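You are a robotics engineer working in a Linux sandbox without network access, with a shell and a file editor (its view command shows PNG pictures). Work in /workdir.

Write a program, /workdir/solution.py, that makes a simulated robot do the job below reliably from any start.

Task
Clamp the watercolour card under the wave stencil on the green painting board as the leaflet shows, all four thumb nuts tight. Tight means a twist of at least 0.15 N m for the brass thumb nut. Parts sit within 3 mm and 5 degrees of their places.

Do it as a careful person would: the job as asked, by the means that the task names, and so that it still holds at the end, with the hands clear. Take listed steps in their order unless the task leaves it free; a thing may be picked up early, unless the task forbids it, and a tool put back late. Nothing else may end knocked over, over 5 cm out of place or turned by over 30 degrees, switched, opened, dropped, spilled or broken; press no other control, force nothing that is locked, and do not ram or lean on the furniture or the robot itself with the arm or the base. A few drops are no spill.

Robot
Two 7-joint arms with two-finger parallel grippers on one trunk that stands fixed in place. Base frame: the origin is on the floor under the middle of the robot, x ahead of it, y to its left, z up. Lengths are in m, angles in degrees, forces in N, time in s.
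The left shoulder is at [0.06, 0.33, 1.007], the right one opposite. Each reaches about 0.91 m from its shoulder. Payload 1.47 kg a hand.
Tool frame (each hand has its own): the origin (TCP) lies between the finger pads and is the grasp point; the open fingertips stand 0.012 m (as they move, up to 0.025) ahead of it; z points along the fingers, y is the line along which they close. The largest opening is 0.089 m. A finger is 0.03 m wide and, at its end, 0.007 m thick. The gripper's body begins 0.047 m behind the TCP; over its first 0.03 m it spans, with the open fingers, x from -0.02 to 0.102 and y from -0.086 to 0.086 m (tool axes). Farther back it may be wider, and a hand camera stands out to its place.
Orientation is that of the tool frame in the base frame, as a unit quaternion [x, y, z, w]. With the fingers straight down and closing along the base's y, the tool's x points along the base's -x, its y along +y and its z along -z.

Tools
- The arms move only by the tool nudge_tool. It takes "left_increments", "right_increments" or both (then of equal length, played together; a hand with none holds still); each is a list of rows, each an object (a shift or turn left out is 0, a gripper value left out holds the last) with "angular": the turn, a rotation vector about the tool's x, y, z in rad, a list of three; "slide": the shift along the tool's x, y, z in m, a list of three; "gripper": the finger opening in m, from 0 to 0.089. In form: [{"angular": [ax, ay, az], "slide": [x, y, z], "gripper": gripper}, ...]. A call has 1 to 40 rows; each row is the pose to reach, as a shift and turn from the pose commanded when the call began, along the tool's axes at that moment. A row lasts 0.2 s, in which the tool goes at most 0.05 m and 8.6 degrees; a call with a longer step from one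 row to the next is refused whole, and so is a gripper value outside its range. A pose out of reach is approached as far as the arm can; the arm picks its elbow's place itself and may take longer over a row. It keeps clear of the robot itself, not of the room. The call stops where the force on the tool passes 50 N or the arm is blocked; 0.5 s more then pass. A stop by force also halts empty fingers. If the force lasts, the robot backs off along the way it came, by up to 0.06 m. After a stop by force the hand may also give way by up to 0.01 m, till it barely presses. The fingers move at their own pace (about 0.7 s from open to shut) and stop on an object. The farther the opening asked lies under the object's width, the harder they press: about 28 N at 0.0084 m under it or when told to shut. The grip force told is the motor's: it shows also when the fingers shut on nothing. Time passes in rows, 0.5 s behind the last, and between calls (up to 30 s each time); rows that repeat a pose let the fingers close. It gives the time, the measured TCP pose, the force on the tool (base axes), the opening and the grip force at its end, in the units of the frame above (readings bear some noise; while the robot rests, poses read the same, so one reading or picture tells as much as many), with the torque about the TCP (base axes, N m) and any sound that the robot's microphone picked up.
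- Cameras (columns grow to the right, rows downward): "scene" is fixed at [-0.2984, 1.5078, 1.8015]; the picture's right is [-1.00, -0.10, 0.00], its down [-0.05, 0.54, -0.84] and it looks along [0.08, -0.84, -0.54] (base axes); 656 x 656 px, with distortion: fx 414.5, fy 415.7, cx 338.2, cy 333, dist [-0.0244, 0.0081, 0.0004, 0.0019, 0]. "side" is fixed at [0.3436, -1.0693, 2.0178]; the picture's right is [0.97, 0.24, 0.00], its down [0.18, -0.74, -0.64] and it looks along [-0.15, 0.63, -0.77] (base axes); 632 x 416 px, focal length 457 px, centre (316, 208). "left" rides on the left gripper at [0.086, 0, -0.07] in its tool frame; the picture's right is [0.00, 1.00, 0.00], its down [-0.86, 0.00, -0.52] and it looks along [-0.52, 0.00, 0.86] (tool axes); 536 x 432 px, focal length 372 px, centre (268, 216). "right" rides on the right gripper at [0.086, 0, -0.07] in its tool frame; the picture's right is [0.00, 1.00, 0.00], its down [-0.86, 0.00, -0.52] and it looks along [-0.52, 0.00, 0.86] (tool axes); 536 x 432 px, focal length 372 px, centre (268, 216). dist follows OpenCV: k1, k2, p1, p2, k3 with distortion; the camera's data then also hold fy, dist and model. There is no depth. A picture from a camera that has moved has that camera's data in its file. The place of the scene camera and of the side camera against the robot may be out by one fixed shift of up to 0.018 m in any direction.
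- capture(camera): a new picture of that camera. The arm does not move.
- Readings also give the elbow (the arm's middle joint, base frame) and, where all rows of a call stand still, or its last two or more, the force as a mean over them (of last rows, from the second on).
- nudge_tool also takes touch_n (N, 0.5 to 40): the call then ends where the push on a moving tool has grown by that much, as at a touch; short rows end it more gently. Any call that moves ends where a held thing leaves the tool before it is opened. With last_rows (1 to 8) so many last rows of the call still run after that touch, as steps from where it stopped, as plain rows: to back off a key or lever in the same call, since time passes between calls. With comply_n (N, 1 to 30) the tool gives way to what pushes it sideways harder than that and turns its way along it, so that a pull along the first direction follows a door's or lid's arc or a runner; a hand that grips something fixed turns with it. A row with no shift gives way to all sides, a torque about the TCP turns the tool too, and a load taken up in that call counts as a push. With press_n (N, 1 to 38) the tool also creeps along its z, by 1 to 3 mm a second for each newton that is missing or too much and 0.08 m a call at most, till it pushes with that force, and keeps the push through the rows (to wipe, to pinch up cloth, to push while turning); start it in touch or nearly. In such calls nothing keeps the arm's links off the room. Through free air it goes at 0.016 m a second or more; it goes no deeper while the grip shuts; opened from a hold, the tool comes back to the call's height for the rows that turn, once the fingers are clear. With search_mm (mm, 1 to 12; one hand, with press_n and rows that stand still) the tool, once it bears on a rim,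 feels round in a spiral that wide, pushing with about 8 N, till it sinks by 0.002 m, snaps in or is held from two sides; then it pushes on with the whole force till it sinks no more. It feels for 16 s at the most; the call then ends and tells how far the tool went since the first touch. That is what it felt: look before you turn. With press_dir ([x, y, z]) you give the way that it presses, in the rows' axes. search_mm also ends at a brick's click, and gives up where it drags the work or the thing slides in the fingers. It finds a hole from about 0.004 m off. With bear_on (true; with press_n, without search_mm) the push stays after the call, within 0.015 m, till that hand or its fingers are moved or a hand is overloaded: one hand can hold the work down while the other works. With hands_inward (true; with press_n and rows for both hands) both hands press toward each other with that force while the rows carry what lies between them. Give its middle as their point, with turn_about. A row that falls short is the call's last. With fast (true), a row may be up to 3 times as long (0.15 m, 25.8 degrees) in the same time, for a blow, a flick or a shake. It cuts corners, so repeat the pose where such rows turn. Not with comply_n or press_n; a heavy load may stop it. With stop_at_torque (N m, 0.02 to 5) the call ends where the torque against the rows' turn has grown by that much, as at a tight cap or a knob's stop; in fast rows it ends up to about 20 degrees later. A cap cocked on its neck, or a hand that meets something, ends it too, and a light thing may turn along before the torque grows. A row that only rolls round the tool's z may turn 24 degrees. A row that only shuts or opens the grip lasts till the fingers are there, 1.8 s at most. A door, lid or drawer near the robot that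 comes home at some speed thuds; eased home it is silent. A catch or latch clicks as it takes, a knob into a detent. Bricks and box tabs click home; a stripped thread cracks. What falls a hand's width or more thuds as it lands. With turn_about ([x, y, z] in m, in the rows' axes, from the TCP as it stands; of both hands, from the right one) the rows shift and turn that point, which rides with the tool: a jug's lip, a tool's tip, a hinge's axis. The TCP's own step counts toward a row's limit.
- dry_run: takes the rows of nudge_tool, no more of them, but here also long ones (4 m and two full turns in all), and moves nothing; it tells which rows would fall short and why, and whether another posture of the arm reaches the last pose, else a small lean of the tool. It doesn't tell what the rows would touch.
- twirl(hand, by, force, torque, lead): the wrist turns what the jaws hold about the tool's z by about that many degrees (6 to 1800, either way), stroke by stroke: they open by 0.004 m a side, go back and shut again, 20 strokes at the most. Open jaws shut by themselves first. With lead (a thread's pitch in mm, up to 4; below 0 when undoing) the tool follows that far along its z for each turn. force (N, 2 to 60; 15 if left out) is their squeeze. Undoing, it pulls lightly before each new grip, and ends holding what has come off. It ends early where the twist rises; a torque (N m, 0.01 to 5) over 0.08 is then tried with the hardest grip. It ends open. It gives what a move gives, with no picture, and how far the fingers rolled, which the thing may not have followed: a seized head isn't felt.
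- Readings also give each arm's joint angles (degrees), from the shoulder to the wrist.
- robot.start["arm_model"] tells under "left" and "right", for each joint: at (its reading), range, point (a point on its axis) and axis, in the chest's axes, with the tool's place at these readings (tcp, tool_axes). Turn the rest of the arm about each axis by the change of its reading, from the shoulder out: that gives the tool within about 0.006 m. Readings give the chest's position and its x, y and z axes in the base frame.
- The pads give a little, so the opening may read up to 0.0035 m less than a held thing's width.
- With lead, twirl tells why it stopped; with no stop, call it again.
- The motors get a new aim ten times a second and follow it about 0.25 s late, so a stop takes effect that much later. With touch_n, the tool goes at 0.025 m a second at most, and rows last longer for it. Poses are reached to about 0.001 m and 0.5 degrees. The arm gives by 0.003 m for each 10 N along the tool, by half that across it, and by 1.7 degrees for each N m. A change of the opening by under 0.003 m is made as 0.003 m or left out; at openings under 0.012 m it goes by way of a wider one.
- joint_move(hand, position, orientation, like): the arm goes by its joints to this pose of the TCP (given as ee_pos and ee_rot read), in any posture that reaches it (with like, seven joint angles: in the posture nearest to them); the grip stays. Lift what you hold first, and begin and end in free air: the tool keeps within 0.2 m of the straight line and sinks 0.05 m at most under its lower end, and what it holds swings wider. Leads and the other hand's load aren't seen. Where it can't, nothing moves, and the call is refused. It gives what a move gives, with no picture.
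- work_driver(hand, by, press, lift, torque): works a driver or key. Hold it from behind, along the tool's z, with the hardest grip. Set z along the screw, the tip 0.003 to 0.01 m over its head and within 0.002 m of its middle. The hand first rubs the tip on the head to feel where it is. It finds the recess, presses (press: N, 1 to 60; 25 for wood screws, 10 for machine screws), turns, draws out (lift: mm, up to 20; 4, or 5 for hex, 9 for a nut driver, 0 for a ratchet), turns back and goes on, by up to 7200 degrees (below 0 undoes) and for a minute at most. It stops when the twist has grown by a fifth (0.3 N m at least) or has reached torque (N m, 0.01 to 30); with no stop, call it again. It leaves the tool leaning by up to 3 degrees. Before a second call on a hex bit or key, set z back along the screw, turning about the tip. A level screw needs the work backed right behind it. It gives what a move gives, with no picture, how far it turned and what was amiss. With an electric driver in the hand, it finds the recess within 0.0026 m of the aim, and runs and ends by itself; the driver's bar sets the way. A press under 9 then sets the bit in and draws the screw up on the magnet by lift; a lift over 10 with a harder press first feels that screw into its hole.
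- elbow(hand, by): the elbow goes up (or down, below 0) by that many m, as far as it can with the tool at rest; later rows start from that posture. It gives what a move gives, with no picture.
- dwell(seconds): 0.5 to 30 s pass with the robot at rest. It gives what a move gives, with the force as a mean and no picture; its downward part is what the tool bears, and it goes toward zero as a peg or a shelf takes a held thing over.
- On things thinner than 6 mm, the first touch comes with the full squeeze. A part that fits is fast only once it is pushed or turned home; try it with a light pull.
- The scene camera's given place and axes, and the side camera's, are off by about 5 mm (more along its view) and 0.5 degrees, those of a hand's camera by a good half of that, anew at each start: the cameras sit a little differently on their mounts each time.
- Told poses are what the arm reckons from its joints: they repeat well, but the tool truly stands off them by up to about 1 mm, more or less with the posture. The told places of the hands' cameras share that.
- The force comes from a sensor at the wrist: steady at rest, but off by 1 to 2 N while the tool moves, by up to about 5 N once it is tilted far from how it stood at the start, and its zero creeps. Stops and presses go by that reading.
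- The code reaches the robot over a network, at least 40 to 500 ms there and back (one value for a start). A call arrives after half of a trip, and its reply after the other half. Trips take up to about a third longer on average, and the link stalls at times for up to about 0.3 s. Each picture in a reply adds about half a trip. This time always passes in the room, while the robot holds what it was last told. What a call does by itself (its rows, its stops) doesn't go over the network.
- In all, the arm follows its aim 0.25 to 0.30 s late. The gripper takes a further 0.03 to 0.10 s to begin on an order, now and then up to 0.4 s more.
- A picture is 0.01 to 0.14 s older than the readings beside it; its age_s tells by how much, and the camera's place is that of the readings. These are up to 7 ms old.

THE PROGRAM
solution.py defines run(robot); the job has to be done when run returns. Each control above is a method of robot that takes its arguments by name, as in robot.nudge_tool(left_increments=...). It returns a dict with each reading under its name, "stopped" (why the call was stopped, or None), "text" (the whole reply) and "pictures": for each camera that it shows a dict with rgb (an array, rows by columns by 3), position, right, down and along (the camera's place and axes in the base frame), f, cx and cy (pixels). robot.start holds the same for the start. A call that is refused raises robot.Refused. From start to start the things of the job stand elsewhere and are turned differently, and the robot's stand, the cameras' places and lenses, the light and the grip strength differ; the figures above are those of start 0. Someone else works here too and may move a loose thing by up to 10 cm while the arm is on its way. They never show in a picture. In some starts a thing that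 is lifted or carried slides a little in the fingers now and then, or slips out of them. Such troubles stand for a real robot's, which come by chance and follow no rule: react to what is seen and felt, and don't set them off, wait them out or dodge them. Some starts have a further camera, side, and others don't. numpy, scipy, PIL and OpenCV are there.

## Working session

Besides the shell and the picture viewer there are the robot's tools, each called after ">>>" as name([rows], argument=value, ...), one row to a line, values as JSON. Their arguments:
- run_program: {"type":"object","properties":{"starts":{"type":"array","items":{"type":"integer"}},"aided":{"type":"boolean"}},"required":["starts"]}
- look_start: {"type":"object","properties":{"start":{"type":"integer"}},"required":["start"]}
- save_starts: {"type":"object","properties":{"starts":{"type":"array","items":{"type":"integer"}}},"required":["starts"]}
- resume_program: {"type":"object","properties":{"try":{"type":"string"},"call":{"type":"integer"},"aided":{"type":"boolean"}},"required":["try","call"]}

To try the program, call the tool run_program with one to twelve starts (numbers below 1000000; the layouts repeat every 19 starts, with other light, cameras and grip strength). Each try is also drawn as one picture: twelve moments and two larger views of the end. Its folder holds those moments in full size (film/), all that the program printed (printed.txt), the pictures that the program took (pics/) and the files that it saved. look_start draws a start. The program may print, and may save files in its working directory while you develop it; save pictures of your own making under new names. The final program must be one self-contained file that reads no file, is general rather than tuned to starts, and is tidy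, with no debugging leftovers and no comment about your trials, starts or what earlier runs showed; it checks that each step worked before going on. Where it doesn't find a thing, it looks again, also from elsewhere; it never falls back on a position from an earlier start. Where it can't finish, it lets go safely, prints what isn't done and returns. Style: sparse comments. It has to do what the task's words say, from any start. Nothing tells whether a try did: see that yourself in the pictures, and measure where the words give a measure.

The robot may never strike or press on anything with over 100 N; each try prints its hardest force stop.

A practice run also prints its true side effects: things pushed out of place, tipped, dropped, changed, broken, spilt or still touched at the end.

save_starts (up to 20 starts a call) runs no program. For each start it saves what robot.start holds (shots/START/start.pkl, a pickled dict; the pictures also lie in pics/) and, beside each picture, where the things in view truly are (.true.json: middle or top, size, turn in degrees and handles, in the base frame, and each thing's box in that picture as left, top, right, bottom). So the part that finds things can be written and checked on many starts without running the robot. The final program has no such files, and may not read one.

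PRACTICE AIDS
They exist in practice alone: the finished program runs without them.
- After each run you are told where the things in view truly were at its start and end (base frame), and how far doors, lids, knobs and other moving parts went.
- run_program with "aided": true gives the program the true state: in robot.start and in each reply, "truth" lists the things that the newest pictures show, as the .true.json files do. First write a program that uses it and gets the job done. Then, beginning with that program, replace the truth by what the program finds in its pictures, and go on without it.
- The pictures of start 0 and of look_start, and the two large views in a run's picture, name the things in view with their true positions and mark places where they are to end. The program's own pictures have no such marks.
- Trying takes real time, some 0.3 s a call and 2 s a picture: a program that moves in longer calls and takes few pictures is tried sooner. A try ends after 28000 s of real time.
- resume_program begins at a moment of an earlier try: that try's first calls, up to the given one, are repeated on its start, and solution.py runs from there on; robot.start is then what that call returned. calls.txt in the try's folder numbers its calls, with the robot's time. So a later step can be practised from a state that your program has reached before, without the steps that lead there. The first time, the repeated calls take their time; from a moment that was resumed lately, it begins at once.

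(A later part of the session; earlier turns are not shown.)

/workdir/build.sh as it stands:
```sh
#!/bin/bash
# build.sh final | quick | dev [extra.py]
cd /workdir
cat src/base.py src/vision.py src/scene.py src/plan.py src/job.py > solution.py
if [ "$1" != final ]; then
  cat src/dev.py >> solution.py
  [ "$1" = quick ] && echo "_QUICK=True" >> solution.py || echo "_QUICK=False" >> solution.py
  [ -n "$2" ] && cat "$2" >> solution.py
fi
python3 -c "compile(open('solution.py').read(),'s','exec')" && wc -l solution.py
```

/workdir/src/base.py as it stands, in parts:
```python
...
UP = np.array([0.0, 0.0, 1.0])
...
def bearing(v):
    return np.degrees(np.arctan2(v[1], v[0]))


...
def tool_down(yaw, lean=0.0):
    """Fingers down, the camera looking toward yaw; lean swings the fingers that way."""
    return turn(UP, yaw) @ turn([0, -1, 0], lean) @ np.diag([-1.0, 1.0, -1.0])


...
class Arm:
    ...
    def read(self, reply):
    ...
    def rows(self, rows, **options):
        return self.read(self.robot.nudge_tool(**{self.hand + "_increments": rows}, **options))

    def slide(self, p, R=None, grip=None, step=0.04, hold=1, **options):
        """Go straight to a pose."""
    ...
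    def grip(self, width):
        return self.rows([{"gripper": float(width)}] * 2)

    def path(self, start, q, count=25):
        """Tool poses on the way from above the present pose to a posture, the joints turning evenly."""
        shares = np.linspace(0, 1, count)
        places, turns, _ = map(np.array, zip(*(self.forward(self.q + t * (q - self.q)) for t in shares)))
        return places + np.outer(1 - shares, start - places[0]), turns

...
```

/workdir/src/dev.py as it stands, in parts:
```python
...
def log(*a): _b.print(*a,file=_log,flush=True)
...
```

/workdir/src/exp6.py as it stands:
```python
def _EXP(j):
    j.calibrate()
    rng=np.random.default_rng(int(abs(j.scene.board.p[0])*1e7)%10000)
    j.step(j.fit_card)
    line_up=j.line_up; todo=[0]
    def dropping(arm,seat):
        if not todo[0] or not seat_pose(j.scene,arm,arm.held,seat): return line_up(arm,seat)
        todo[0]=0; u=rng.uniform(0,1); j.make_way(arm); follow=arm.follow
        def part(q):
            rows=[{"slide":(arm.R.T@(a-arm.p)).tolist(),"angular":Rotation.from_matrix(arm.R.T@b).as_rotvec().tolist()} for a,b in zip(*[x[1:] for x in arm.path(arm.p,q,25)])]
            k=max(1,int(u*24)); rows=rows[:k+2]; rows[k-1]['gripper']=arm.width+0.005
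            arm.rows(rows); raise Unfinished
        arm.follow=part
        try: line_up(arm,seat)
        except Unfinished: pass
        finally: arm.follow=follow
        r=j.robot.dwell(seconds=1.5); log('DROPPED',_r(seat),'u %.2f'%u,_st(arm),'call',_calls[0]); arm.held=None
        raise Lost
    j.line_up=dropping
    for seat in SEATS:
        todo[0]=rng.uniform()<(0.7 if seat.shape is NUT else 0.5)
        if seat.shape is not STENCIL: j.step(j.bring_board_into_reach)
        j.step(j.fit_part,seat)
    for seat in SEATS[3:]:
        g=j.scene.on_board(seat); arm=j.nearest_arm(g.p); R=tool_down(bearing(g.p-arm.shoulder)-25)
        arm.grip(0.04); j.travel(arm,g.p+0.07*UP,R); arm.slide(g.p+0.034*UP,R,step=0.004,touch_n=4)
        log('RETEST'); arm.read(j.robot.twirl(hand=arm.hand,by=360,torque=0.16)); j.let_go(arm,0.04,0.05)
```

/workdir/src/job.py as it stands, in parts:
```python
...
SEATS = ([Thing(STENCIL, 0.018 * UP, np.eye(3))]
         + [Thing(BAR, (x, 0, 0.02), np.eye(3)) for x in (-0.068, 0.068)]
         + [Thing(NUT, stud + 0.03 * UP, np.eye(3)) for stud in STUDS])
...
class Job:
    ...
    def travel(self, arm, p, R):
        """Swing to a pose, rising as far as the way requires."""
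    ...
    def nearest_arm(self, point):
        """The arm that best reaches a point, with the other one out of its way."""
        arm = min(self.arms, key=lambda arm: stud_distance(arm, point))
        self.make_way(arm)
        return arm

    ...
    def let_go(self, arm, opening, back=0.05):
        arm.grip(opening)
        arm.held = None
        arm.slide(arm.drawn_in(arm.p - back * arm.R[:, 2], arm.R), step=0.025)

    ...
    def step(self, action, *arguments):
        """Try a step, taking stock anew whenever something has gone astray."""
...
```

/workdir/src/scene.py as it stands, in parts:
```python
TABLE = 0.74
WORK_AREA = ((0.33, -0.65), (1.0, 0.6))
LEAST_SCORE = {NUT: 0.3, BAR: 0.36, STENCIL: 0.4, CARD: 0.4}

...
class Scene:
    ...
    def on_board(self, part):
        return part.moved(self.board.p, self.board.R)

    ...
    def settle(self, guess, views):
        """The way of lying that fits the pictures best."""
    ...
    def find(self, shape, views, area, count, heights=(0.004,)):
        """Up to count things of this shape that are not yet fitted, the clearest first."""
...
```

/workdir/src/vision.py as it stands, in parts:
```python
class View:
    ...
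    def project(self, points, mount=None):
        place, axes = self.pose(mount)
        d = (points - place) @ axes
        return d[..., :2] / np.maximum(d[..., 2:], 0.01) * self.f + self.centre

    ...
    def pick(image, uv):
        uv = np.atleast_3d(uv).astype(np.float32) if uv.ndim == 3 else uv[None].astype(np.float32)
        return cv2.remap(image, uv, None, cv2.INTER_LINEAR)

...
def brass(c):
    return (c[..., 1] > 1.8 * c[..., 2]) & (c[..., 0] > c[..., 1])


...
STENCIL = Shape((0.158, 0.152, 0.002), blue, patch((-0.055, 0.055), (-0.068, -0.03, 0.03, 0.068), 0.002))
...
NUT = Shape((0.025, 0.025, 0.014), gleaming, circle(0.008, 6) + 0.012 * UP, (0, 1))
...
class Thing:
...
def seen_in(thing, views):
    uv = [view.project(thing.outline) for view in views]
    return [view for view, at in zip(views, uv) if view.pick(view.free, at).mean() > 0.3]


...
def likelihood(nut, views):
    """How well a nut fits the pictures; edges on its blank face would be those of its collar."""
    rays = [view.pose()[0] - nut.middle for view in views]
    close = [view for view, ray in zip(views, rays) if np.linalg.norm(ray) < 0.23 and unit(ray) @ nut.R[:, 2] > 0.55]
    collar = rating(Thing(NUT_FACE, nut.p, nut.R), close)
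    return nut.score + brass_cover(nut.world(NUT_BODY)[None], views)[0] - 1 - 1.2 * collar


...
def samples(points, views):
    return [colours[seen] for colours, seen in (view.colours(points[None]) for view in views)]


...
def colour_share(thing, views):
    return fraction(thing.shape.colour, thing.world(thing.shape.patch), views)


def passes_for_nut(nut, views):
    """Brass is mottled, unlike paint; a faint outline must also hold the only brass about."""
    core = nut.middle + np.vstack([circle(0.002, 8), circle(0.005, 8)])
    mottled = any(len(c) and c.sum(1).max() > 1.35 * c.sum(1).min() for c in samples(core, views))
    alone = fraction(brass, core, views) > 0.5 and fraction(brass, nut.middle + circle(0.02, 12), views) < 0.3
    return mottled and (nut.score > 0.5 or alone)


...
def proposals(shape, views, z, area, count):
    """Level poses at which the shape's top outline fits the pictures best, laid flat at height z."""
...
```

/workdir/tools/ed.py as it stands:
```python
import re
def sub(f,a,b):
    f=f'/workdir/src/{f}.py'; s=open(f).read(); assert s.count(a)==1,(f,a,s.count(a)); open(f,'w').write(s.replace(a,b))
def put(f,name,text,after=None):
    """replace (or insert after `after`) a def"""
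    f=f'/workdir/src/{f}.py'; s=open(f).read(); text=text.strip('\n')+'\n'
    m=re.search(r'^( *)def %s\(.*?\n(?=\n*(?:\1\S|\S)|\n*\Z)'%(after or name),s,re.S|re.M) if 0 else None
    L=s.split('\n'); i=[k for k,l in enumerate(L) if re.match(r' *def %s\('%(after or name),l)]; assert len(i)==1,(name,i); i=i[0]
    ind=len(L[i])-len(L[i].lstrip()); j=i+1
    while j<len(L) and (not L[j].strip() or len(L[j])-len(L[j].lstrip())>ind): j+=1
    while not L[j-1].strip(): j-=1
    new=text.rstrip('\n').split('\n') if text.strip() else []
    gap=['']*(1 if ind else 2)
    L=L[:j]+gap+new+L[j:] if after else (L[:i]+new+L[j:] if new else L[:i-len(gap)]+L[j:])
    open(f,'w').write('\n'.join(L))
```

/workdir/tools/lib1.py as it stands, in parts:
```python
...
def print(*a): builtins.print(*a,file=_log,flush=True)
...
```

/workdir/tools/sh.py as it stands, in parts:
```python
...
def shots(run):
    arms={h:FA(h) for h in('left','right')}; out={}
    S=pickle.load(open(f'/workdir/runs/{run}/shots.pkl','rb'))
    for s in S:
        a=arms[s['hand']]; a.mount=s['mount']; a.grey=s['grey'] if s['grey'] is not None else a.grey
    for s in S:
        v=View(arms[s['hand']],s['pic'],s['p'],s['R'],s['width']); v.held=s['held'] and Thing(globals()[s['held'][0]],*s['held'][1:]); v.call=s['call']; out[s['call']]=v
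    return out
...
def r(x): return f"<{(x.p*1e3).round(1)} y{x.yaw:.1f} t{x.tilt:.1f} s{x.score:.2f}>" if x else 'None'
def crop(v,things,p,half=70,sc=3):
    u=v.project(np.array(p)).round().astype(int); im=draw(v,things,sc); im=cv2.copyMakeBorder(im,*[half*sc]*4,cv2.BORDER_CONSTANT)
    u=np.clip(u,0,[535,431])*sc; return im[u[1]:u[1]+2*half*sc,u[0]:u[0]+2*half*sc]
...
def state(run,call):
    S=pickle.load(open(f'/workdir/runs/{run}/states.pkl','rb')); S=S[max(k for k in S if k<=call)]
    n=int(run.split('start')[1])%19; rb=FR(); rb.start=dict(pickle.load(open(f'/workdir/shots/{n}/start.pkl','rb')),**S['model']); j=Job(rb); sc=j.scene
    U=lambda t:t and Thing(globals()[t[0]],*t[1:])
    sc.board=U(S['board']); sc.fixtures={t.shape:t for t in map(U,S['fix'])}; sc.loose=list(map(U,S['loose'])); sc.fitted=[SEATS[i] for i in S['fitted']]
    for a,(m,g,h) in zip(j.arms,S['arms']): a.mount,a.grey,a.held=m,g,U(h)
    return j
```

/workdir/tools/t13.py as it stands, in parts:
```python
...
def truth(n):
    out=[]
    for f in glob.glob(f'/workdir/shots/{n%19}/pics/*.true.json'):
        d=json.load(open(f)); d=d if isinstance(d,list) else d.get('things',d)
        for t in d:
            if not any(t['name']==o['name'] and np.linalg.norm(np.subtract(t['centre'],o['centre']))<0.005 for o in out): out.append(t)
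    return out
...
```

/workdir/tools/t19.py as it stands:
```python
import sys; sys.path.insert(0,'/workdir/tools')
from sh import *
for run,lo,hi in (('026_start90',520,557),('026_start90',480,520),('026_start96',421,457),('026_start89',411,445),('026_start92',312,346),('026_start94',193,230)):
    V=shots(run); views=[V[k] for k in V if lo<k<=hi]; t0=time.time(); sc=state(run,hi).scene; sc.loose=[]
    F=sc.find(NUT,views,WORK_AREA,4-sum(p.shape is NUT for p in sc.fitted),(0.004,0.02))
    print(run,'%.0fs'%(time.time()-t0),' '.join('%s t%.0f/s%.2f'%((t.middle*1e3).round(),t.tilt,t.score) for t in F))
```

View /workdir/view/a.png

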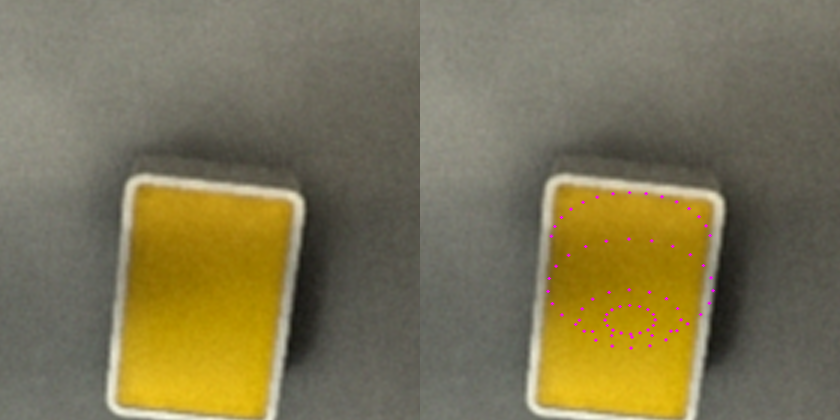

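```bash
cd /workdir; cat > /tmp/e.py <<'E'
import sys; sys.path.insert(0,'/workdir/tools')
from ed import *
sub('vision','''    mottled = any(len(c) and c.sum(1).max() > 1.35 * c.sum(1).min() for c in samples(core, views))
''','''    shades = [c[brass(c)].sum(1) for c in samples(core, views)]
    mottled = any(len(shade) and shade.max() > 1.35 * shade.min() for shade in shades)
''')
E
python3 /tmp/e.py; cat > tools/t14.py <<'E'
import sys; sys.path.insert(0,'/workdir/tools')
from t13 import *
for run in sys.argv[1:]:
    V=shots(run); n=int(run.split('start')[1]); j=state(run,90); sc=j.scene; sc.loose=[]; sc.fitted=[]
    views=list(V.values())[:9]; nuts=[t for t in truth(n) if 'nut' in t['name']]
    t0=time.time(); F=sc.find(NUT,views,WORK_AREA,6); out=[]
    for t in F:
        x=min(nuts,key=lambda x:np.linalg.norm(t.middle-x['centre'])); d=1e3*np.linalg.norm(t.middle-x['centre'])
        out.append('.' if d<2.5 and abs(t.tilt-x['tilt'])<8 else '%.0fmm/s%.2f/t%.0f(%d)'%(d,t.score,t.tilt,x['tilt'])+(str((t.p*1e3).round()) if d>30 else ''))
    print(run,len(F),' '.join(out),'%.0fs'%(time.time()-t0),end=' | ',flush=True)
E
(python3 tools/t14.py $(cd runs; ls -d 022_start* 021_start*) > /tmp/o1 &  python3 tools/t14.py $(cd runs; ls -d 026_start* 024_start*) > /tmp/o2; wait); cat /tmp/o1 /tmp/o2; python3 tools/t19.py
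```

```text
021_start58 3 . . . 4s | 021_start62 4 . . . . 2s | 021_start65 4 3mm/s0.67/t15(14) . 3mm/s0.63/t0(0) 3mm/s0.58/t0(0) 7s | 021_start66 4 3mm/s0.69/t0(0) 3mm/s0.68/t0(0) . 13mm/s0.39/t99(50) 5s | 021_start67 4 . 3mm/s0.66/t0(0) . . 6s | 021_start68 4 4mm/s0.64/t0(0) 5mm/s0.61/t0(0) 5mm/s0.61/t0(0) 5mm/s0.50/t0(0) 10s | 022_start58 3 . . . 4s | 022_start65 4 . . . . 6s | 022_start66 4 . . . 5mm/s0.37/t100(50) 5s | 022_start67 4 . . . . 6s | 022_start68 4 . . . . 6s | 022_start69 4 . . . . 9s | 022_start70 4 . . . . 5s | 022_start71 4 . . . . 8s | 022_start72 4 . . . . 8s | 022_start73 4 . . . . 4s | 022_start74 4 . . . . 6s | 022_start75 4 3mm/s0.71/t0(0) . . 3mm/s0.44/t39(43) 5s | 026_start90 14s [ 670. -269.  758.] t31/s0.53 [ 691. -276.  751.] t41/s0.45
026_start90 12s [ 669. -269.  758.] t32/s0.48 [ 691. -277.  751.] t42/s0.46
026_start96 15s [ 690. -216.  748.] t27/s0.53 [ 593. -216.  751.] t86/s0.35
026_start89 9s [ 527. -119.  747.] t0/s0.68 [ 740. -197.  747.] t179/s0.52
026_start92 9s [706. -94. 747.] t0/s0.71 [ 616. -280.  755.] t0/s0.64 [ 495. -176.  747.] t0/s0.61
026_start94 8s [ 757. -365.  747.] t0/s0.72 [ 503. -195.  755.] t0/s0.69 [ 594. -213.  755.] t0/s0.63 [ 629. -364.  750.] t39/s0.45Traceback (most recent call last):
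  File "/workdir/tools/t14.py", line 4, in <module>
    V=shots(run); n=int(run.split('start')[1]); j=state(run,90); sc=j.scene; sc.loose=[]; sc.fitted=[]
                                                  ~~~~~^^^^^^^^
  File "/workdir/tools/sh.py", line 18, in state
    S=pickle.load(open(f'/workdir/runs/{run}/states.pkl','rb')); S=S[max(k for k in S if k<=call)]
                                                                     ~~~^^^^^^^^^^^^^^^^^^^^^^^^^
ValueError: max() iterable argument is empty
```

```bash
cd /workdir; sed -i 's/NUT: 0.3,/NUT: 0.27,/' src/scene.py; python3 - <<'E'
s=open('/workdir/src/exp6.py').read()
s=s[:s.index("    for seat in SEATS:\n")]+'''    for seat in SEATS:
        todo[0]=seat.shape is NUT
        if seat.shape is not STENCIL: j.step(j.bring_board_into_reach)
        j.step(j.fit_part,seat)
    for seat in SEATS[3:]: j.step(j.retighten,seat)
    for seat in SEATS[3:]:
        g=j.scene.on_board(seat); arm=j.nearest_arm(g.p); R=tool_down(bearing(g.p-arm.shoulder)-25)
        arm.grip(0.04); j.travel(arm,g.p+0.07*UP,R); arm.slide(g.p+0.032*UP,R,step=0.004,touch_n=4); arm.grip(0)
        def nut():
            T=[t for t in j.robot.capture(camera=arm.hand).get('truth',[]) if 'nut' in t['name'] and np.linalg.norm((t['centre']-g.p)[:2])<0.01]
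            return T and T[0]['yaw']
        out=[nut(),arm.reply[arm.hand+'_moment'][2]]
        for k in range(4):
            arm.rows([{'angular':[0,0,0.035]}]*3); out.append(arm.reply[arm.hand+'_moment'][2])
            if abs(out[-1]-out[1])>0.16: break
        log('RETEST',out,nut()); j.let_go(arm,0.04,0.05)
'''
open('/workdir/src/exp7.py','w').write(s)
E
./build.sh dev src/exp7.py
```

```text
1826 solution.py
```

>>> run_program(starts=[89,90,92,93,94,96,98,99], aided=true)

```text
start 89: the program ran to its end; ended at 1569 s after 626 calls; force stops 0; side effects: none; picture: runs/027_start89/film.png
truly, at the start (base frame, m): green painting board middle [0.531, -0.005, 0.759], turned -76.0 degrees; stiff watercolour card middle [0.694, 0.225, 0.806], turned -180.0 degrees; wave stencil middle [0.572, 0.225, 0.767], turned -90.0 degrees; clamp bar middle [0.592, -0.177, 0.753], turned -61.0 degrees; clamp bar middle [0.481, -0.252, 0.751], turned 84.0 degrees; brass thumb nut middle [0.641, -0.333, 0.755], turned 69.0 degrees; brass thumb nut middle [0.558, -0.375, 0.747], turned 169.0 degrees; brass thumb nut middle [0.633, -0.384, 0.747], turned -121.0 degrees; brass thumb nut middle [0.714, -0.301, 0.747], turned 102.0 degrees; clamp board middle [0.6, -0.265, 0.744], turned -90.0 degrees; large blue pan middle [0.697, -0.482, 0.748], turned -88.0 degrees; large pink pan middle [0.77, -0.482, 0.748], turned -84.0 degrees; large green pan middle [0.697, -0.602, 0.748], turned -84.0 degrees; stencil rest middle [0.6, 0.225, 0.754], turned -90.0 degrees; large black pan middle [0.77, -0.542, 0.748], turned -87.0 degrees
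truly, at the end (base frame, m): green painting board middle [0.531, -0.004, 0.759], turned -75.0 degrees; stiff watercolour card middle [0.531, -0.004, 0.757], turned -75.0 degrees; wave stencil middle [0.53, -0.003, 0.769], turned -75.0 degrees; clamp bar middle [0.515, 0.062, 0.765], turned -76.0 degrees; clamp bar middle [0.549, -0.07, 0.765], turned 105.0 degrees; brass thumb nut middle [0.598, -0.057, 0.777], turned -124.0 degrees; brass thumb nut middle [0.564, 0.075, 0.777], turned 146.0 degrees; brass thumb nut middle [0.638, -0.062, 0.77], turned -90.0 degrees; brass thumb nut middle [0.498, -0.083, 0.777], turned -89.0 degrees; large blue pan middle [0.697, -0.482, 0.748], turned -88.0 degrees; large red pan middle [0.697, -0.542, 0.748], turned -94.0 degrees
Stopped: a part could not be found or fitted. Not fitted: a thumb nut.

start 90: the program ran to its end; ended at 1996 s after 713 calls; force stops 0; side effects: none; picture: runs/027_start90/film.png
truly, at the start (base frame, m): green painting board middle [0.654, 0.038, 0.759], turned -96.0 degrees; stiff watercolour card middle [0.701, 0.276, 0.806], turned -179.0 degrees; wave stencil middle [0.579, 0.275, 0.767], turned -89.0 degrees; clamp bar middle [0.595, -0.177, 0.753], turned -93.0 degrees; clamp bar middle [0.501, -0.283, 0.753], turned -159.0 degrees; brass thumb nut middle [0.594, -0.328, 0.755], turned 126.0 degrees; brass thumb nut middle [0.59, -0.109, 0.747], turned 0.0 degrees; brass thumb nut middle [0.621, -0.276, 0.755], turned 60.0 degrees; brass thumb nut middle [0.691, -0.276, 0.751], turned 2.0 degrees; clamp board middle [0.591, -0.243, 0.744], turned -93.0 degrees; large blue pan middle [0.697, -0.432, 0.748], turned -88.0 degrees; large red pan middle [0.697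, -0.492, 0.748], turned -94.0 degrees
truly, at the end (base frame, m): green painting board middle [0.654, 0.036, 0.759], turned -96.0 degrees; stiff watercolour card middle [0.653, 0.036, 0.757], turned -96.0 degrees; wave stencil middle [0.655, 0.036, 0.769], turned -96.0 degrees; clamp bar middle [0.662, 0.104, 0.765], turned -96.0 degrees; clamp bar middle [0.647, -0.031, 0.765], turned -96.0 degrees; brass thumb nut middle [0.595, -0.026, 0.777], turned 26.0 degrees; brass thumb nut middle [0.713, 0.099, 0.777], turned 133.0 degrees; brass thumb nut middle [0.698, -0.037, 0.777], turned -144.0 degrees; brass thumb nut middle [0.609, 0.11, 0.777], turned -110.0 degrees; large red pan middle [0.697, -0.492, 0.748], turned -94.0 degrees; large green pan middle [0.697, -0.552, 0.748], turned -84.0 degrees

start 92: the program ran to its end; ended at 1906 s after 653 calls; force stops 0; side effects: none; picture: runs/027_start92/film.png
truly, at the start (base frame, m): green painting board middle [0.539, 0.029, 0.759], turned 5.0 degrees; stiff watercolour card middle [0.706, 0.261, 0.806], turned -180.0 degrees; wave stencil middle [0.584, 0.261, 0.767], turned -90.0 degrees; clamp bar middle [0.55, -0.209, 0.753], turned 2.0 degrees; clamp bar middle [0.668, -0.212, 0.753], turned -97.0 degrees; brass thumb nut middle [0.483, -0.17, 0.747], turned 131.0 degrees; brass thumb nut middle [0.616, -0.28, 0.755], turned 58.0 degrees; brass thumb nut middle [0.487, -0.234, 0.747], turned -100.0 degrees; brass thumb nut middle [0.706, -0.095, 0.747], turned 17.0 degrees; clamp board middle [0.614, -0.223, 0.744], turned -88.0 degrees; stencil rest middle [0.612, 0.261, 0.754], turned -90.0 degrees
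truly, at the end (base frame, m): green painting board middle [0.541, 0.027, 0.759], turned 4.0 degrees; stiff watercolour card middle [0.54, 0.028, 0.757], turned 4.0 degrees; wave stencil middle [0.541, 0.027, 0.769], turned 4.0 degrees; clamp bar middle [0.608, 0.032, 0.765], turned 4.0 degrees; clamp bar middle [0.473, 0.023, 0.765], turned -176.0 degrees; brass thumb nut middle [0.605, 0.084, 0.777], turned 150.0 degrees; brass thumb nut middle [0.469, 0.074, 0.777], turned -128.0 degrees; brass thumb nut middle [0.477, -0.029, 0.777], turned 64.0 degrees; brass thumb nut middle [0.612, -0.02, 0.777], turned -167.0 degrees; large red pan middle [0.697, -0.492, 0.748], turned -94.0 degrees; large green pan middle [0.697, -0.552, 0.748], turned -84.0 degrees

start 93: the program ran to its end; ended at 1397 s after 677 calls; force stops 0; side effects: none; picture: runs/027_start93/film.png
truly, at the start (base frame, m): green painting board middle [0.662, 0.095, 0.759], turned 95.0 degrees; stiff watercolour card middle [0.717, 0.314, 0.806], turned -178.0 degrees; wave stencil middle [0.595, 0.311, 0.767], turned -88.0 degrees; clamp bar middle [0.538, -0.08, 0.749], turned -84.0 degrees; clamp bar middle [0.67, -0.263, 0.753], turned -84.0 degrees; brass thumb nut middle [0.553, -0.154, 0.755], turned -31.0 degrees; brass thumb nut middle [0.664, -0.202, 0.755], turned -159.0 degrees; brass thumb nut middle [0.486, -0.156, 0.747], turned -83.0 degrees; brass thumb nut middle [0.761, -0.198, 0.747], turned 98.0 degrees; clamp board middle [0.618, -0.178, 0.744], turned -90.0 degrees; stencil rest middle [0.623, 0.312, 0.754], turned -88.0 degrees
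truly, at the end (base frame, m): green painting board middle [0.644, 0.103, 0.759], turned 95.0 degrees; stiff watercolour card middle [0.645, 0.102, 0.757], turned -85.0 degrees; wave stencil middle [0.643, 0.104, 0.769], turned -85.0 degrees; clamp bar middle [0.622, -0.128, 0.757], turned 100.0 degrees; clamp bar middle [0.65, 0.035, 0.765], turned -85.0 degrees; brass thumb nut middle [0.553, -0.154, 0.755], turned -31.0 degrees; brass thumb nut middle [0.664, -0.202, 0.755], turned -159.0 degrees; brass thumb nut middle [0.486, -0.156, 0.747], turned -83.0 degrees; brass thumb nut middle [0.761, -0.198, 0.747], turned 98.0 degrees; large green pan middle [0.697, -0.502, 0.748], turned -84.0 degrees; large red pan middle [0.697, -0.442, 0.748], turned -94.0 degrees
Stopped: a part could not be found or fitted. Not fitted: a clamp bar, a thumb nut, a thumb nut, a thumb nut, a thumb nut.

start 94: the program ran to its end; ended at 2045 s after 779 calls; force stops 0; side effects: none; picture: runs/027_start94/film.png
truly, at the start (base frame, m): green painting board middle [0.647, -0.022, 0.759], turned -94.0 degrees; stiff watercolour card middle [0.688, 0.204, 0.806], turned 168.0 degrees; wave stencil middle [0.569, 0.229, 0.767], turned -102.0 degrees; clamp bar middle [0.552, -0.15, 0.745], turned 90.0 degrees; clamp bar middle [0.512, -0.325, 0.753], turned 94.0 degrees; brass thumb nut middle [0.627, -0.365, 0.751], turned 21.0 degrees; brass thumb nut middle [0.593, -0.213, 0.755], turned 155.0 degrees; brass thumb nut middle [0.502, -0.195, 0.755], turned -178.0 degrees; brass thumb nut middle [0.755, -0.366, 0.747], turned 148.0 degrees; clamp board middle [0.595, -0.267, 0.744], turned -90.0 degrees; stencil rest middle [0.596, 0.223, 0.754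], turned -102.0 degrees; large blue pan middle [0.697, -0.482, 0.748], turned -88.0 degrees
truly, at the end (base frame, m): green painting board middle [0.648, -0.022, 0.759], turned -93.0 degrees; stiff watercolour card middle [0.648, -0.023, 0.757], turned -93.0 degrees; wave stencil middle [0.649, -0.022, 0.769], turned -93.0 degrees; clamp bar middle [0.652, 0.046, 0.765], turned 87.0 degrees; clamp bar middle [0.645, -0.091, 0.765], turned 87.0 degrees; brass thumb nut middle [0.592, -0.087, 0.777], turned -72.0 degrees; brass thumb nut middle [0.6, 0.049, 0.777], turned -180.0 degrees; brass thumb nut middle [0.704, 0.043, 0.777], turned -8.0 degrees; brass thumb nut middle [0.696, -0.093, 0.777], turned -69.0 degrees; large blue pan middle [0.697, -0.482, 0.748], turned -88.0 degrees; large red pan middle [0.697, -0.542, 0.748], turned -94.0 degrees

start 96: the program ran to its end; ended at 1862 s after 680 calls; force stops 0; side effects: none; picture: runs/027_start96/film.png
truly, at the start (base frame, m): green painting board middle [0.62, -0.065, 0.759], turned 9.0 degrees; stiff watercolour card middle [0.711, 0.171, 0.806], turned -178.0 degrees; wave stencil middle [0.589, 0.167, 0.767], turned -88.0 degrees; clamp bar middle [0.561, -0.259, 0.753], turned -85.0 degrees; clamp bar middle [0.621, -0.304, 0.753], turned -88.0 degrees; brass thumb nut middle [0.486, -0.312, 0.747], turned 2.0 degrees; brass thumb nut middle [0.522, -0.374, 0.751], turned 157.0 degrees; brass thumb nut middle [0.577, -0.376, 0.755], turned 140.0 degrees; brass thumb nut middle [0.774, -0.376, 0.747], turned -58.0 degrees; stencil rest middle [0.617, 0.168, 0.754], turned -88.0 degrees; clamp board middle [0.622, -0.318, 0.744], turned -88.0 degrees; painting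 board leaflet middle [0.887, -0.009, 0.873], turned -91.0 degrees
truly, at the end (base frame, m): green painting board middle [0.62, -0.068, 0.759], turned 9.0 degrees; stiff watercolour card middle [0.62, -0.067, 0.757], turned 9.0 degrees; wave stencil middle [0.62, -0.067, 0.769], turned 9.0 degrees; clamp bar middle [0.553, -0.078, 0.765], turned -171.0 degrees; clamp bar middle [0.687, -0.056, 0.765], turned -171.0 degrees; brass thumb nut middle [0.695, -0.108, 0.777], turned 108.0 degrees; brass thumb nut middle [0.679, -0.005, 0.777], turned 63.0 degrees; brass thumb nut middle [0.561, -0.13, 0.777], turned -67.0 degrees; brass thumb nut middle [0.545, -0.027, 0.777], turned -156.0 degrees; clamp board middle [0.622, -0.319, 0.744], turned -88.0 degrees; large blue pan middle [0.697, -0.532, 0.748], turned -88.0 degrees

start 98: the program ran to its end; ended at 1839 s after 651 calls; force stops 0; side effects: none; picture: runs/027_start98/film.png
truly, at the start (base frame, m): green painting board middle [0.674, 0.096, 0.759], turned -10.0 degrees; stiff watercolour card middle [0.744, 0.325, 0.806], turned -180.0 degrees; wave stencil middle [0.622, 0.325, 0.767], turned -90.0 degrees; clamp bar middle [0.679, -0.125, 0.753], turned -102.0 degrees; clamp bar middle [0.668, -0.176, 0.753], turned -102.0 degrees; brass thumb nut middle [0.712, -0.272, 0.755], turned -59.0 degrees; brass thumb nut middle [0.534, -0.268, 0.747], turned 12.0 degrees; brass thumb nut middle [0.564, -0.166, 0.749], turned 147.0 degrees; brass thumb nut middle [0.73, -0.056, 0.747], turned 74.0 degrees; stencil rest middle [0.65, 0.325, 0.754], turned -90.0 degrees; clamp board middle [0.665, -0.189, 0.744], turned -102.0 degrees
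truly, at the end (base frame, m): green painting board middle [0.642, 0.101, 0.759], turned -9.0 degrees; stiff watercolour card middle [0.642, 0.101, 0.757], turned -9.0 degrees; wave stencil middle [0.641, 0.101, 0.769], turned -9.0 degrees; clamp bar middle [0.708, 0.09, 0.765], turned 171.0 degrees; clamp bar middle [0.576, 0.113, 0.765], turned -9.0 degrees; brass thumb nut middle [0.701, 0.039, 0.777], turned 51.0 degrees; brass thumb nut middle [0.717, 0.142, 0.777], turned -171.0 degrees; brass thumb nut middle [0.583, 0.163, 0.777], turned 6.0 degrees; brass thumb nut middle [0.566, 0.061, 0.777], turned -166.0 degrees

start 99: the program ran to its end; ended at 1975 s after 752 calls; force stops 0; side effects: none; picture: runs/027_start99/film.png
truly, at the start (base frame, m): green painting board middle [0.572, 0.101, 0.759], turned 94.0 degrees; stiff watercolour card middle [0.694, 0.325, 0.806], turned -180.0 degrees; wave stencil middle [0.572, 0.325, 0.767], turned -90.0 degrees; clamp bar middle [0.554, -0.12, 0.753], turned -86.0 degrees; clamp bar middle [0.557, -0.172, 0.753], turned -86.0 degrees; brass thumb nut middle [0.612, -0.046, 0.747], turned -86.0 degrees; brass thumb nut middle [0.627, -0.27, 0.755], turned 9.0 degrees; brass thumb nut middle [0.563, -0.05, 0.747], turned -47.0 degrees; brass thumb nut middle [0.721, -0.264, 0.747], turned 45.0 degrees; clamp board middle [0.558, -0.186, 0.744], turned -86.0 degrees; large blue pan middle [0.697, -0.382, 0.748], turned -88.0 degrees; large red pan middle [0.697, -0.442, 0.748], turned -94.0 degrees; large pink pan middle [0.77, -0.382, 0.748], turned -84.0 degrees; large green pan middle [0.697, -0.502, 0.748], turned -84.0 degrees; stencil rest middle [0.6, 0.325, 0.754],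 turned -90.0 degrees; large black pan middle [0.77, -0.442, 0.748], turned -87.0 degrees
truly, at the end (base frame, m): green painting board middle [0.567, 0.102, 0.759], turned 95.0 degrees; stiff watercolour card middle [0.568, 0.102, 0.757], turned -85.0 degrees; wave stencil middle [0.568, 0.102, 0.769], turned -85.0 degrees; clamp bar middle [0.561, 0.169, 0.765], turned -84.0 degrees; clamp bar middle [0.574, 0.035, 0.765], turned -85.0 degrees; brass thumb nut middle [0.509, 0.165, 0.777], turned -43.0 degrees; brass thumb nut middle [0.522, 0.029, 0.777], turned -136.0 degrees; brass thumb nut middle [0.625, 0.039, 0.777], turned 126.0 degrees; brass thumb nut middle [0.613, 0.174, 0.777], turned 170.0 degrees; stencil rest middle [0.6, 0.325, 0.754], turned -90.0 degrees; large green pan middle [0.697, -0.502, 0.748], turned -84.0 degrees; large red pan middle [0.697, -0.442, 0.748], turned -94.0 degrees
```

```bash
cd /workdir; grep -h RETEST runs/027_start*/log.txt | cut -c8-80 | tr '\n' ';'; echo; for s in 90 92 94 96 98 99; do awk '/> retighten/{f=1} f&&/twirl/{match($0,/rolled.: [0-9.]*/); printf "%s ", substr($0,RSTART+9,RLENGTH-9)}' runs/027_start$s/log.txt; echo -n "| "; done; echo; for s in 89 90 92 94 96 98 99; do echo "== $s"; grep -h "DROPPED\|> set_down\|> pick_up (<NUT\|> drag\| ! [a-z_]* Lost\|> survey" runs/027_start$s/log.txt | grep -v "! fit_part\|! pick_up" | sed 's/.*DROPPED.*/DROP/; s/^\([0-9]*\)#.*> pick_up (<NUT \[[^]]*\] y[^ ]* \(t[0-9]*\).*/\1:\2/; s/^\([0-9]*\)#.*> \([a-z_]*\) .*/\2/; s/^\([0-9]*\)#.*! \([a-z_]*\) .*/!\2/' | tr '\n' ' '; echo; done
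```

```text
[-144.0, -0.02, 0.17] -144.0;[26.0, -0.01, 0.08, 0.04, 0.03, -0.04] 26.0;[133.0, -0.09, 0.07, 0.15] 133.0;[-109.0, 0.06, 0.12, 0.13, 0.14, 0.14] -110.0;[65.0, 0.05, 0.11, 0.07, -0.03, 0.01] 65.0;[-127.0, 0.01, 0.18] -128.0;[-167.0, 0.04, 0.11, 0.15, 0.18, 0.17] -167.0;[150.0, -0.06, 0.02, 0.02, -0.01, 0.01] 150.0;[-68.0, 0.01, 0.16, 0.14, 0.12, 0.18] -69.0;[-72.0, -0.03, 0.17] -72.0;[-7.0, 0.05, 0.21, 0.14, 0.2, 0.17] -8.0;[-180.0, -0.04, 0.07, 0.09, 0.07, -0.01] -180.0;[-66.0, 0.13, 0.23, 0.18, 0.18, 0.24] -67.0;[-156.0, 0.1, 0.22, 0.2, 0.09, 0.13] -156.0;[108.0, 0.07, 0.2, 0.24] 108.0;[63.0, 0.04, 0.06, 0.08, 0.03, 0.02] 63.0;[-171.0, -0.02, 0.16] -171.0;[50.0, -0.01, -0.03, -0.04, -0.01, 0.17] 50.0;[6.0, -0.04, 0.24] 6.0;[-166.0, -0.04, -0.01, 0.11, 0.2] -166.0;[126.0, -0.09, 0.2] 126.0;[-133.0, 0.01, 0.11, 0.17, 0.15, 0.33] -135.0;[170.0, 0.01, 0.0, 0.06, 0.16, 0.21] 170.0;[-43.0, 0.03, 0.25] -43.0;
1.0 1.0 1.0 62.0 | 10.0 1.0 21.0 17.0 | 22.0 1.0 29.0 20.0 | 21.0 10.0 21.0 10.0 | 17.0 1.0 21.0 2.0 | 1.0 1.0 1.0 43.0 | 
== 89
359:t0 !refit_part survey 432:t0 DROP survey 519:t0 737:t0 DROP survey 802:t0 1018:t0 DROP survey 1088:t0 survey survey survey survey 
== 90
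394:t0 DROP survey 471:t0 695:t0 DROP survey 767:t0 !refit_part survey 860:t0 1088:t0 set_down 1122:t0 DROP survey 1203:t0 1425:t41 set_down 1463:t0 DROP survey 1538:t0 
== 92
362:t0 DROP survey 435:t0 658:t0 DROP survey 732:t0 956:t0 DROP survey 1031:t0 1263:t0 1269:t178 set_down 1327:t0 1336:t88 set_down 1365:t0 survey 
== 94
330:t0 DROP survey 394:t0 624:t0 DROP survey 696:t38 set_down 758:t0 957:t87 set_down 988:t0 DROP survey 1065:t0 1284:t89 set_down 1328:t0 DROP survey 1399:t39 set_down 1473:t0 1478:t179 !refit_part survey 1546:t178 set_down 1613:t0 1620:t89 set_down 1652:t0 
== 96
356:t0 DROP survey 435:t0 654:t0 DROP survey 723:t0 944:t40 set_down 994:t0 DROP survey 1060:t88 set_down 1123:t0 1314:t179 set_down 1352:t0 1360:t89 set_down 1390:t0 DROP survey 1461:t0 
== 98
390:t0 set_down 440:t0 DROP survey 528:t0 740:t0 set_down 779:t0 DROP survey 863:t0 1081:t18 DROP survey 1161:t0 1372:t0 DROP survey 1450:t0 
== 99
drag 370:t1 DROP survey 443:t0 658:t0 DROP survey 731:t0 763:t178 set_down 808:t0 816:t88 set_down 841:t0 1029:t0 DROP survey 1110:t0 set_down 1162:t0 survey 1458:t88 set_down 1515:t0 DROP survey 1584:t0 
```

```bash
cd /workdir; tools/lg 027_start93 330 760 140 | grep -v "^ <\(LEAF\|REST\|STEN\|NUT\|BOARD\)" | head -60
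```

```text
336#171 = rows [touch_n] right [518.8 -81.5 775.4] R(y5 t11) F[ 0.1 -0.2 0.1] w36.0 J3 13 J7 -137 
338#172 = note_hold True <BAR [-14. -5. 31.1] y-0.0 t90.0 s0.54> w10.1
339#174 = refit_held <BAR [-14. -5. 31.1] y-0.0 t90.0 s0.54> pitch 0.0
339#174 = line_up None right [518.7 -81. 825.7] R(y5 t10) F[-0.1 -0.1 -0.8] w10.1 J3 17 J7 -142 
339#174 > set_down (right <BAR [68. 0. 20.] y0.0 t0.0 s0.00>)
362#182 = rows [touch_n] right [ 600.8 -145.6 781.5] R(y-11 t55) F[-0.3 0. 0.5] w10.1 J3 -7 J7 129 r10 TOUCH
364#184 > pick_up (<BAR [ 618.8 -123.5 748. ] y89.6 t0.0 s0.50> <BAR [68. 0. 20.] y0.0 t0.0 s0.00>)
384#193 = refit_part <BAR [ 622.1 -111. 755.1] y88.7 t39.0 s0.43> 0.43
384#193 > pick_up (<BAR [ 622.1 -111. 755.1] y88.7 t39.0 s0.43>)
403#201 ! refit_part Lost line 1263
403#201 ! pick_up Lost line 1263
403#201 ! fit_part Lost line 1263
403#201 > survey ()
447#234 = take_stock <LEAFLET [824.7 -56. 740. ] y-82.5 t63.0 s0.00>
 <PLATE [ 618.5 -178.3 740. ] y89.8 t0.0 s0.76>
 <BAR [ 618.9 -113.3 754.4] y91.2 t69.3 s0.45>
 <BAR [650.3 35. 760. ] y94.7 t0.0 s0.00>
447#234 > fit_part (<BAR [68. 0. 20.] y0.0 t0.0 s0.00>)
447#234 > pick_up (<BAR [ 618.9 -113.3 754.4] y91.2 t69.3 s0.45> None)
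490#242 = refit_part <BAR [ 618.9 -113.1 754.4] y91.4 t69.1 s0.43> 0.37
501#244 = rows [touch_n] right [ 617.6 -117.8 777.9] R(y-179 t3) F[0.1 0. 0.1] w36.0 J3 -5 J7 18 
503#245 = note_hold True <BAR [ 0.2 -5. 21.9] y0.0 t90.0 s0.43> w10.1
504#247 = refit_held <BAR [ 0.4 -5.1 22. ] y-0.0 t90.0 s0.51> pitch -0.1
504#247 = line_up None right [ 617.3 -118.2 828.8] R(y-178 t3) F[-0.1 -0.2 -0.8] w10.1 J3 -5 J7 18 
504#247 > set_down (right <BAR [68. 0. 20.] y0.0 t0.0 s0.00>)
516#252 = rows [touch_n] right [ 615.2 -107.7 780.8] R(y-170 t45) F[ 0.1 0.2 -0.8] w10.1 J3 -16 J7 38 
518#254 > pick_up (<BAR [ 618.8 -123.3 748. ] y89.8 t0.0 s0.50> <BAR [68. 0. 20.] y0.0 t0.0 s0.00>)
536#263 ! refit_part Lost line 1263
536#263 ! pick_up Lost line 1263
536#263 ! fit_part Lost line 1263
536#263 > survey ()
589#303 = take_stock <LEAFLET [824.9 -54. 740. ] y-82.5 t63.0 s0.00>
 <PLATE [ 618.6 -178.1 740. ] y89.7 t0.0 s0.75>
 <BAR [ 618.1 -129.2 753.6] y93.5 t68.8 s0.50>
 <BAR [650.6 35.1 760. ] y94.8 t0.0 s0.00>
589#303 > fit_part (<BAR [68. 0. 20.] y0.0 t0.0 s0.00>)
589#303 > pick_up (<BAR [ 618.1 -129.2 753.6] y93.5 t68.8 s0.50> None)
633#311 = refit_part <BAR [ 639.6 -127.2 753.6] y92.5 t69.4 s0.44> 0.41
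640#314 = refit_part <BAR [ 617.7 -129. 753.5] y94.8 t69.1 s0.46> 0.38
649#317 = refit_part <BAR [ 609.3 -135.4 756.1] y88.1 t83.3 s0.49> 0.59
663#320 = rows [touch_n] right [ 606.5 -129.8 778.9] R(y178 t7) F[ 0.2 -0.2 0.2] w36.0 J3 -10 J7 20 
664#321 = note_hold True <BAR [-0.2 5. 22.5] y-180.0 t90.0 s0.49> w10.1
666#323 = refit_held <BAR [ 0.1 4.7 34.4] y0.0 t90.0 s0.52> pitch 0.2
666#323 = line_up None right [ 606.5 -130.9 829.1] R(y178 t7) F[ 0. -0.1 -1. ] w10.1 J3 -10 J7 20 
666#323 > set_down (right <BAR [68. 0. 20.] y0.0 t0.0 s0.00>)
678#328 = rows [touch_n] right [ 619.9 -148.2 782.5] R(y-178 t45) F[ 0. -0.4 -0.7] w10.1 J3 10 J7 -36 
680#330 > pick_up (<BAR [ 618.9 -123.1 748. ] y89.7 t0.0 s0.50> <BAR [68. 0. 20.] y0.0 t0.0 s0.00>)
696#338 = refit_part <BAR [ 641.3 -132.8 753.8] y94.9 t52.3 s0.45> 0.45
696#338 > pick_up (<BAR [ 641.3 -132.8 753.8] y94.9 t52.3 s0.45>)
711#345 = refit_part <BAR [ 643.1 -127.2 753.5] y95.6 t31.1 s0.39> 0.37
718#347 = rows [touch_n] right [ 643.3 -124.5 779.9] R(y-174 t1) F[ 0.1 -0.2 0. ] w35.6 J3 10 J7 18 
720#348 = note_hold True <BAR [-0. 5. 22.3] y-0.0 t90.0 s0.39> w10.1
721#350 = refit_held <BAR [-0. 5. 22.3] y-0.0 t90.0 s0.39> pitch 0.0
721#350 = line_up None right [ 642.9 -124.4 829.7] R(y-174 t1) F[ 0. -0.2 -0.8] w10.1 J3 10 J7 18 
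721#350 > set_down (right <BAR [68. 0. 20.] y0.0 t0.0 s0.00>)
730#354 = rows [touch_n] right [ 618.5 -132.5 780.1] R(y-179 t25) F[ 0.4 -0.3 1.4] w10.1 J3 23 J7 -4 
733#356 > pick_up (<BAR [ 618.9 -123.1 748. ] y89.7 t0.0 s0.50> <BAR [68. 0. 20.] y0.0 t0.0 s0.00>)
748#364 = refit_part <BAR [ 619.7 -116.1 755.1] y89.7 t37.5 s0.40> 0.40
748#364 > pick_up (<BAR [ 619.7 -116.1 755.1] y89.7 t37.5 s0.40>)
```

```bash
cd /workdir; grep "truth clamp bar\|refit_part <BAR\|> pick_up (<BAR" runs/027_start93/log.txt | sed -n '8,34p' | cut -c1-100 | sed 's/  */ /g' | awk 'NR<9 || /truth/' | tr '\n' ';'; echo; for s in 90 92 94 96; do grep "truth brass.*0.777\]" runs/027_start$s/log.txt | cut -c27-70 | tr '\n' ' '; echo; done; cat > /tmp/a.py <<'E'
import sys; sys.path.insert(0,'/workdir/tools')
from sh import *
run='027_start89'; V=shots(run); views=list(V.values())[-9:]; p=np.array((0.638,-0.062,0.7705)); sc=state(run,626).scene
vs=[v for v in views if v.pick(v.free,v.project(p[None])).min()>0][:5]
G=[g for h in (0.004,0.02) for g in proposals(NUT,views,TABLE+h,WORK_AREA,6)]; print([r(g) for g in G])
w=sc.settle(Thing(NUT,p,np.eye(3)),views); print(r(w),w.middle,colour_share(w,views),passes_for_nut(w,views),likelihood(w,seen_in(w,views)))
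cv2.imwrite('/workdir/view/a.png',np.hstack([crop(v,[w],p,40,3) for v in vs]))
E
python3 /tmp/a.py
```

```text
 truth clamp bar [0.65, 0.035, 0.765] -85.0 0;309#159 > pick_up (<BAR [538.7 -82.3 744.3] y95.5 t30.7 s0.51> None);317#164 = refit_part <BAR [538.5 -82.5 744.2] y95.5 t32.1 s0.52> 0.56;325#169 = refit_part <BAR [538.5 -82.7 744.3] y95.4 t33.8 s0.54> 0.59; truth clamp bar [0.538, -0.08, 0.749] 95.0 91; truth clamp bar [0.538, -0.08, 0.798] 93.0 91; truth clamp bar [0.537, -0.08, 0.854] 92.0 91; truth clamp bar [0.509, -0.114, 0.824] -99.0 107; truth clamp bar [0.56, -0.098, 0.849] -86.0 80; truth clamp bar [0.619, -0.124, 0.864] -88.0 37; truth clamp bar [0.618, -0.124, 0.804] -88.0 37; truth clamp bar [0.619, -0.124, 0.772] -88.0 36; truth clamp bar [0.619, -0.124, 0.764] -88.0 36; truth clamp bar [0.619, -0.114, 0.757] 100.0 90; truth clamp bar [0.619, -0.118, 0.757] 90.0 90; truth clamp bar [0.619, -0.119, 0.808] 76.0 90; truth clamp bar [0.619, -0.118, 0.83] 90.0 90; truth clamp bar [0.619, -0.122, 0.836] 96.0 135; truth clamp bar [0.618, -0.123, 0.806] 96.0 135; truth clamp bar [0.619, -0.123, 0.774] 96.0 134; truth clamp bar [0.618, -0.123, 0.766] 96.0 135; truth clamp bar [0.619, -0.13, 0.757] 104.0 90;
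 [0.698, -0.036, 0.777] -65.0 0  [0.595, -0.025, 0.777] 64.0 0  [0.699, -0.037, 0.777] -144.0 0  [0.714, 0.099, 0.777] -155.0 0  [0.699, -0.036, 0.777] -144.0 0  [0.596, -0.025, 0.777] 29.0 0  [0.714, 0.098, 0.777] 133.0 0  [0.611, 0.11, 0.777] -59.0 0  [0.713, 0.099, 0.777] 133.0 0  [0.61, 0.11, 0.777] -109.0 0  [0.595, -0.026, 0.777] 26.0 0  [0.698, -0.037, 0.777] -144.0 0  [0.609, 0.11, 0.777] -109.0 0 
 [0.476, -0.029, 0.777] 97.0 0  [0.475, -0.029, 0.777] 69.0 0  [0.467, 0.075, 0.777] -75.0 0  [0.468, 0.074, 0.777] -126.0 0  [0.612, -0.019, 0.777] -106.0 0  [0.469, 0.074, 0.777] -127.0 0  [0.469, 0.075, 0.777] -126.0 0  [0.604, 0.084, 0.777] 150.0 0  [0.476, -0.03, 0.777] 65.0 0  [0.477, -0.029, 0.777] 65.0 0  [0.612, -0.02, 0.777] -167.0 0  [0.605, 0.084, 0.777] 150.0 0 
 [0.695, -0.094, 0.777] -7.0 0  [0.696, -0.094, 0.777] -66.0 0  [0.592, -0.088, 0.777] -13.0 0  [0.592, -0.087, 0.777] -68.0 0  [0.704, 0.042, 0.777] 67.0 0  [0.696, -0.093, 0.777] -65.0 0  [0.704, 0.043, 0.777] -7.0 0  [0.54, -0.324, 0.777] -28.0 104  [0.6, 0.049, 0.777] -101.0 0  [0.6, 0.048, 0.777] -179.0 0 
 [0.561, -0.128, 0.777] -25.0 0  [0.561, -0.129, 0.777] -61.0 0  [0.543, -0.026, 0.777] -124.0 0  [0.543, -0.027, 0.777] -153.0 0  [0.562, -0.129, 0.777] -61.0 0  [0.544, -0.027, 0.777] -152.0 0  [0.695, -0.107, 0.777] 172.0 0  [0.568, -0.321, 0.777] -145.0 105  [0.683, -0.034, 0.777] -110.0 0  [0.684, -0.033, 0.777] -110.0 1  [0.696, -0.108, 0.777] 115.0 0  [0.679, -0.005, 0.777] 137.0 0  [0.545, -0.027, 0.777] -153.0 0  [0.561, -0.13, 0.777] -66.0 0  [0.695, -0.108, 0.777] 108.0 0 
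['<[ 778. -600.  744.] y0.0 t0.0 s0.25>', '<[ 762. -598.  744.] y0.0 t0.0 s0.25>', '<[932. 202. 744.] y0.0 t0.0 s0.20>', '<[ 838. -586.  744.] y0.0 t0.0 s0.19>', '<[488. -88. 744.] y0.0 t0.0 s0.18>', '<[ 836. -568.  744.] y0.0 t0.0 s0.18>', '<[494. -86. 760.] y0.0 t0.0 s0.26>', '<[598. -58. 760.] y0.0 t0.0 s0.25>', '<[562.  78. 760.] y0.0 t0.0 s0.23>', '<[ 766. -594.  760.] y0.0 t0.0 s0.22>', '<[466.  48. 760.] y0.0 t0.0 s0.22>', '<[924. 202. 760.] y0.0 t0.0 s0.20>']
<[630.5 -61.  768.8] y-71.1 t85.1 s0.29> [ 0.6375 -0.0607  0.7694] 0.8055555555555556 True -0.1610259954343034
```

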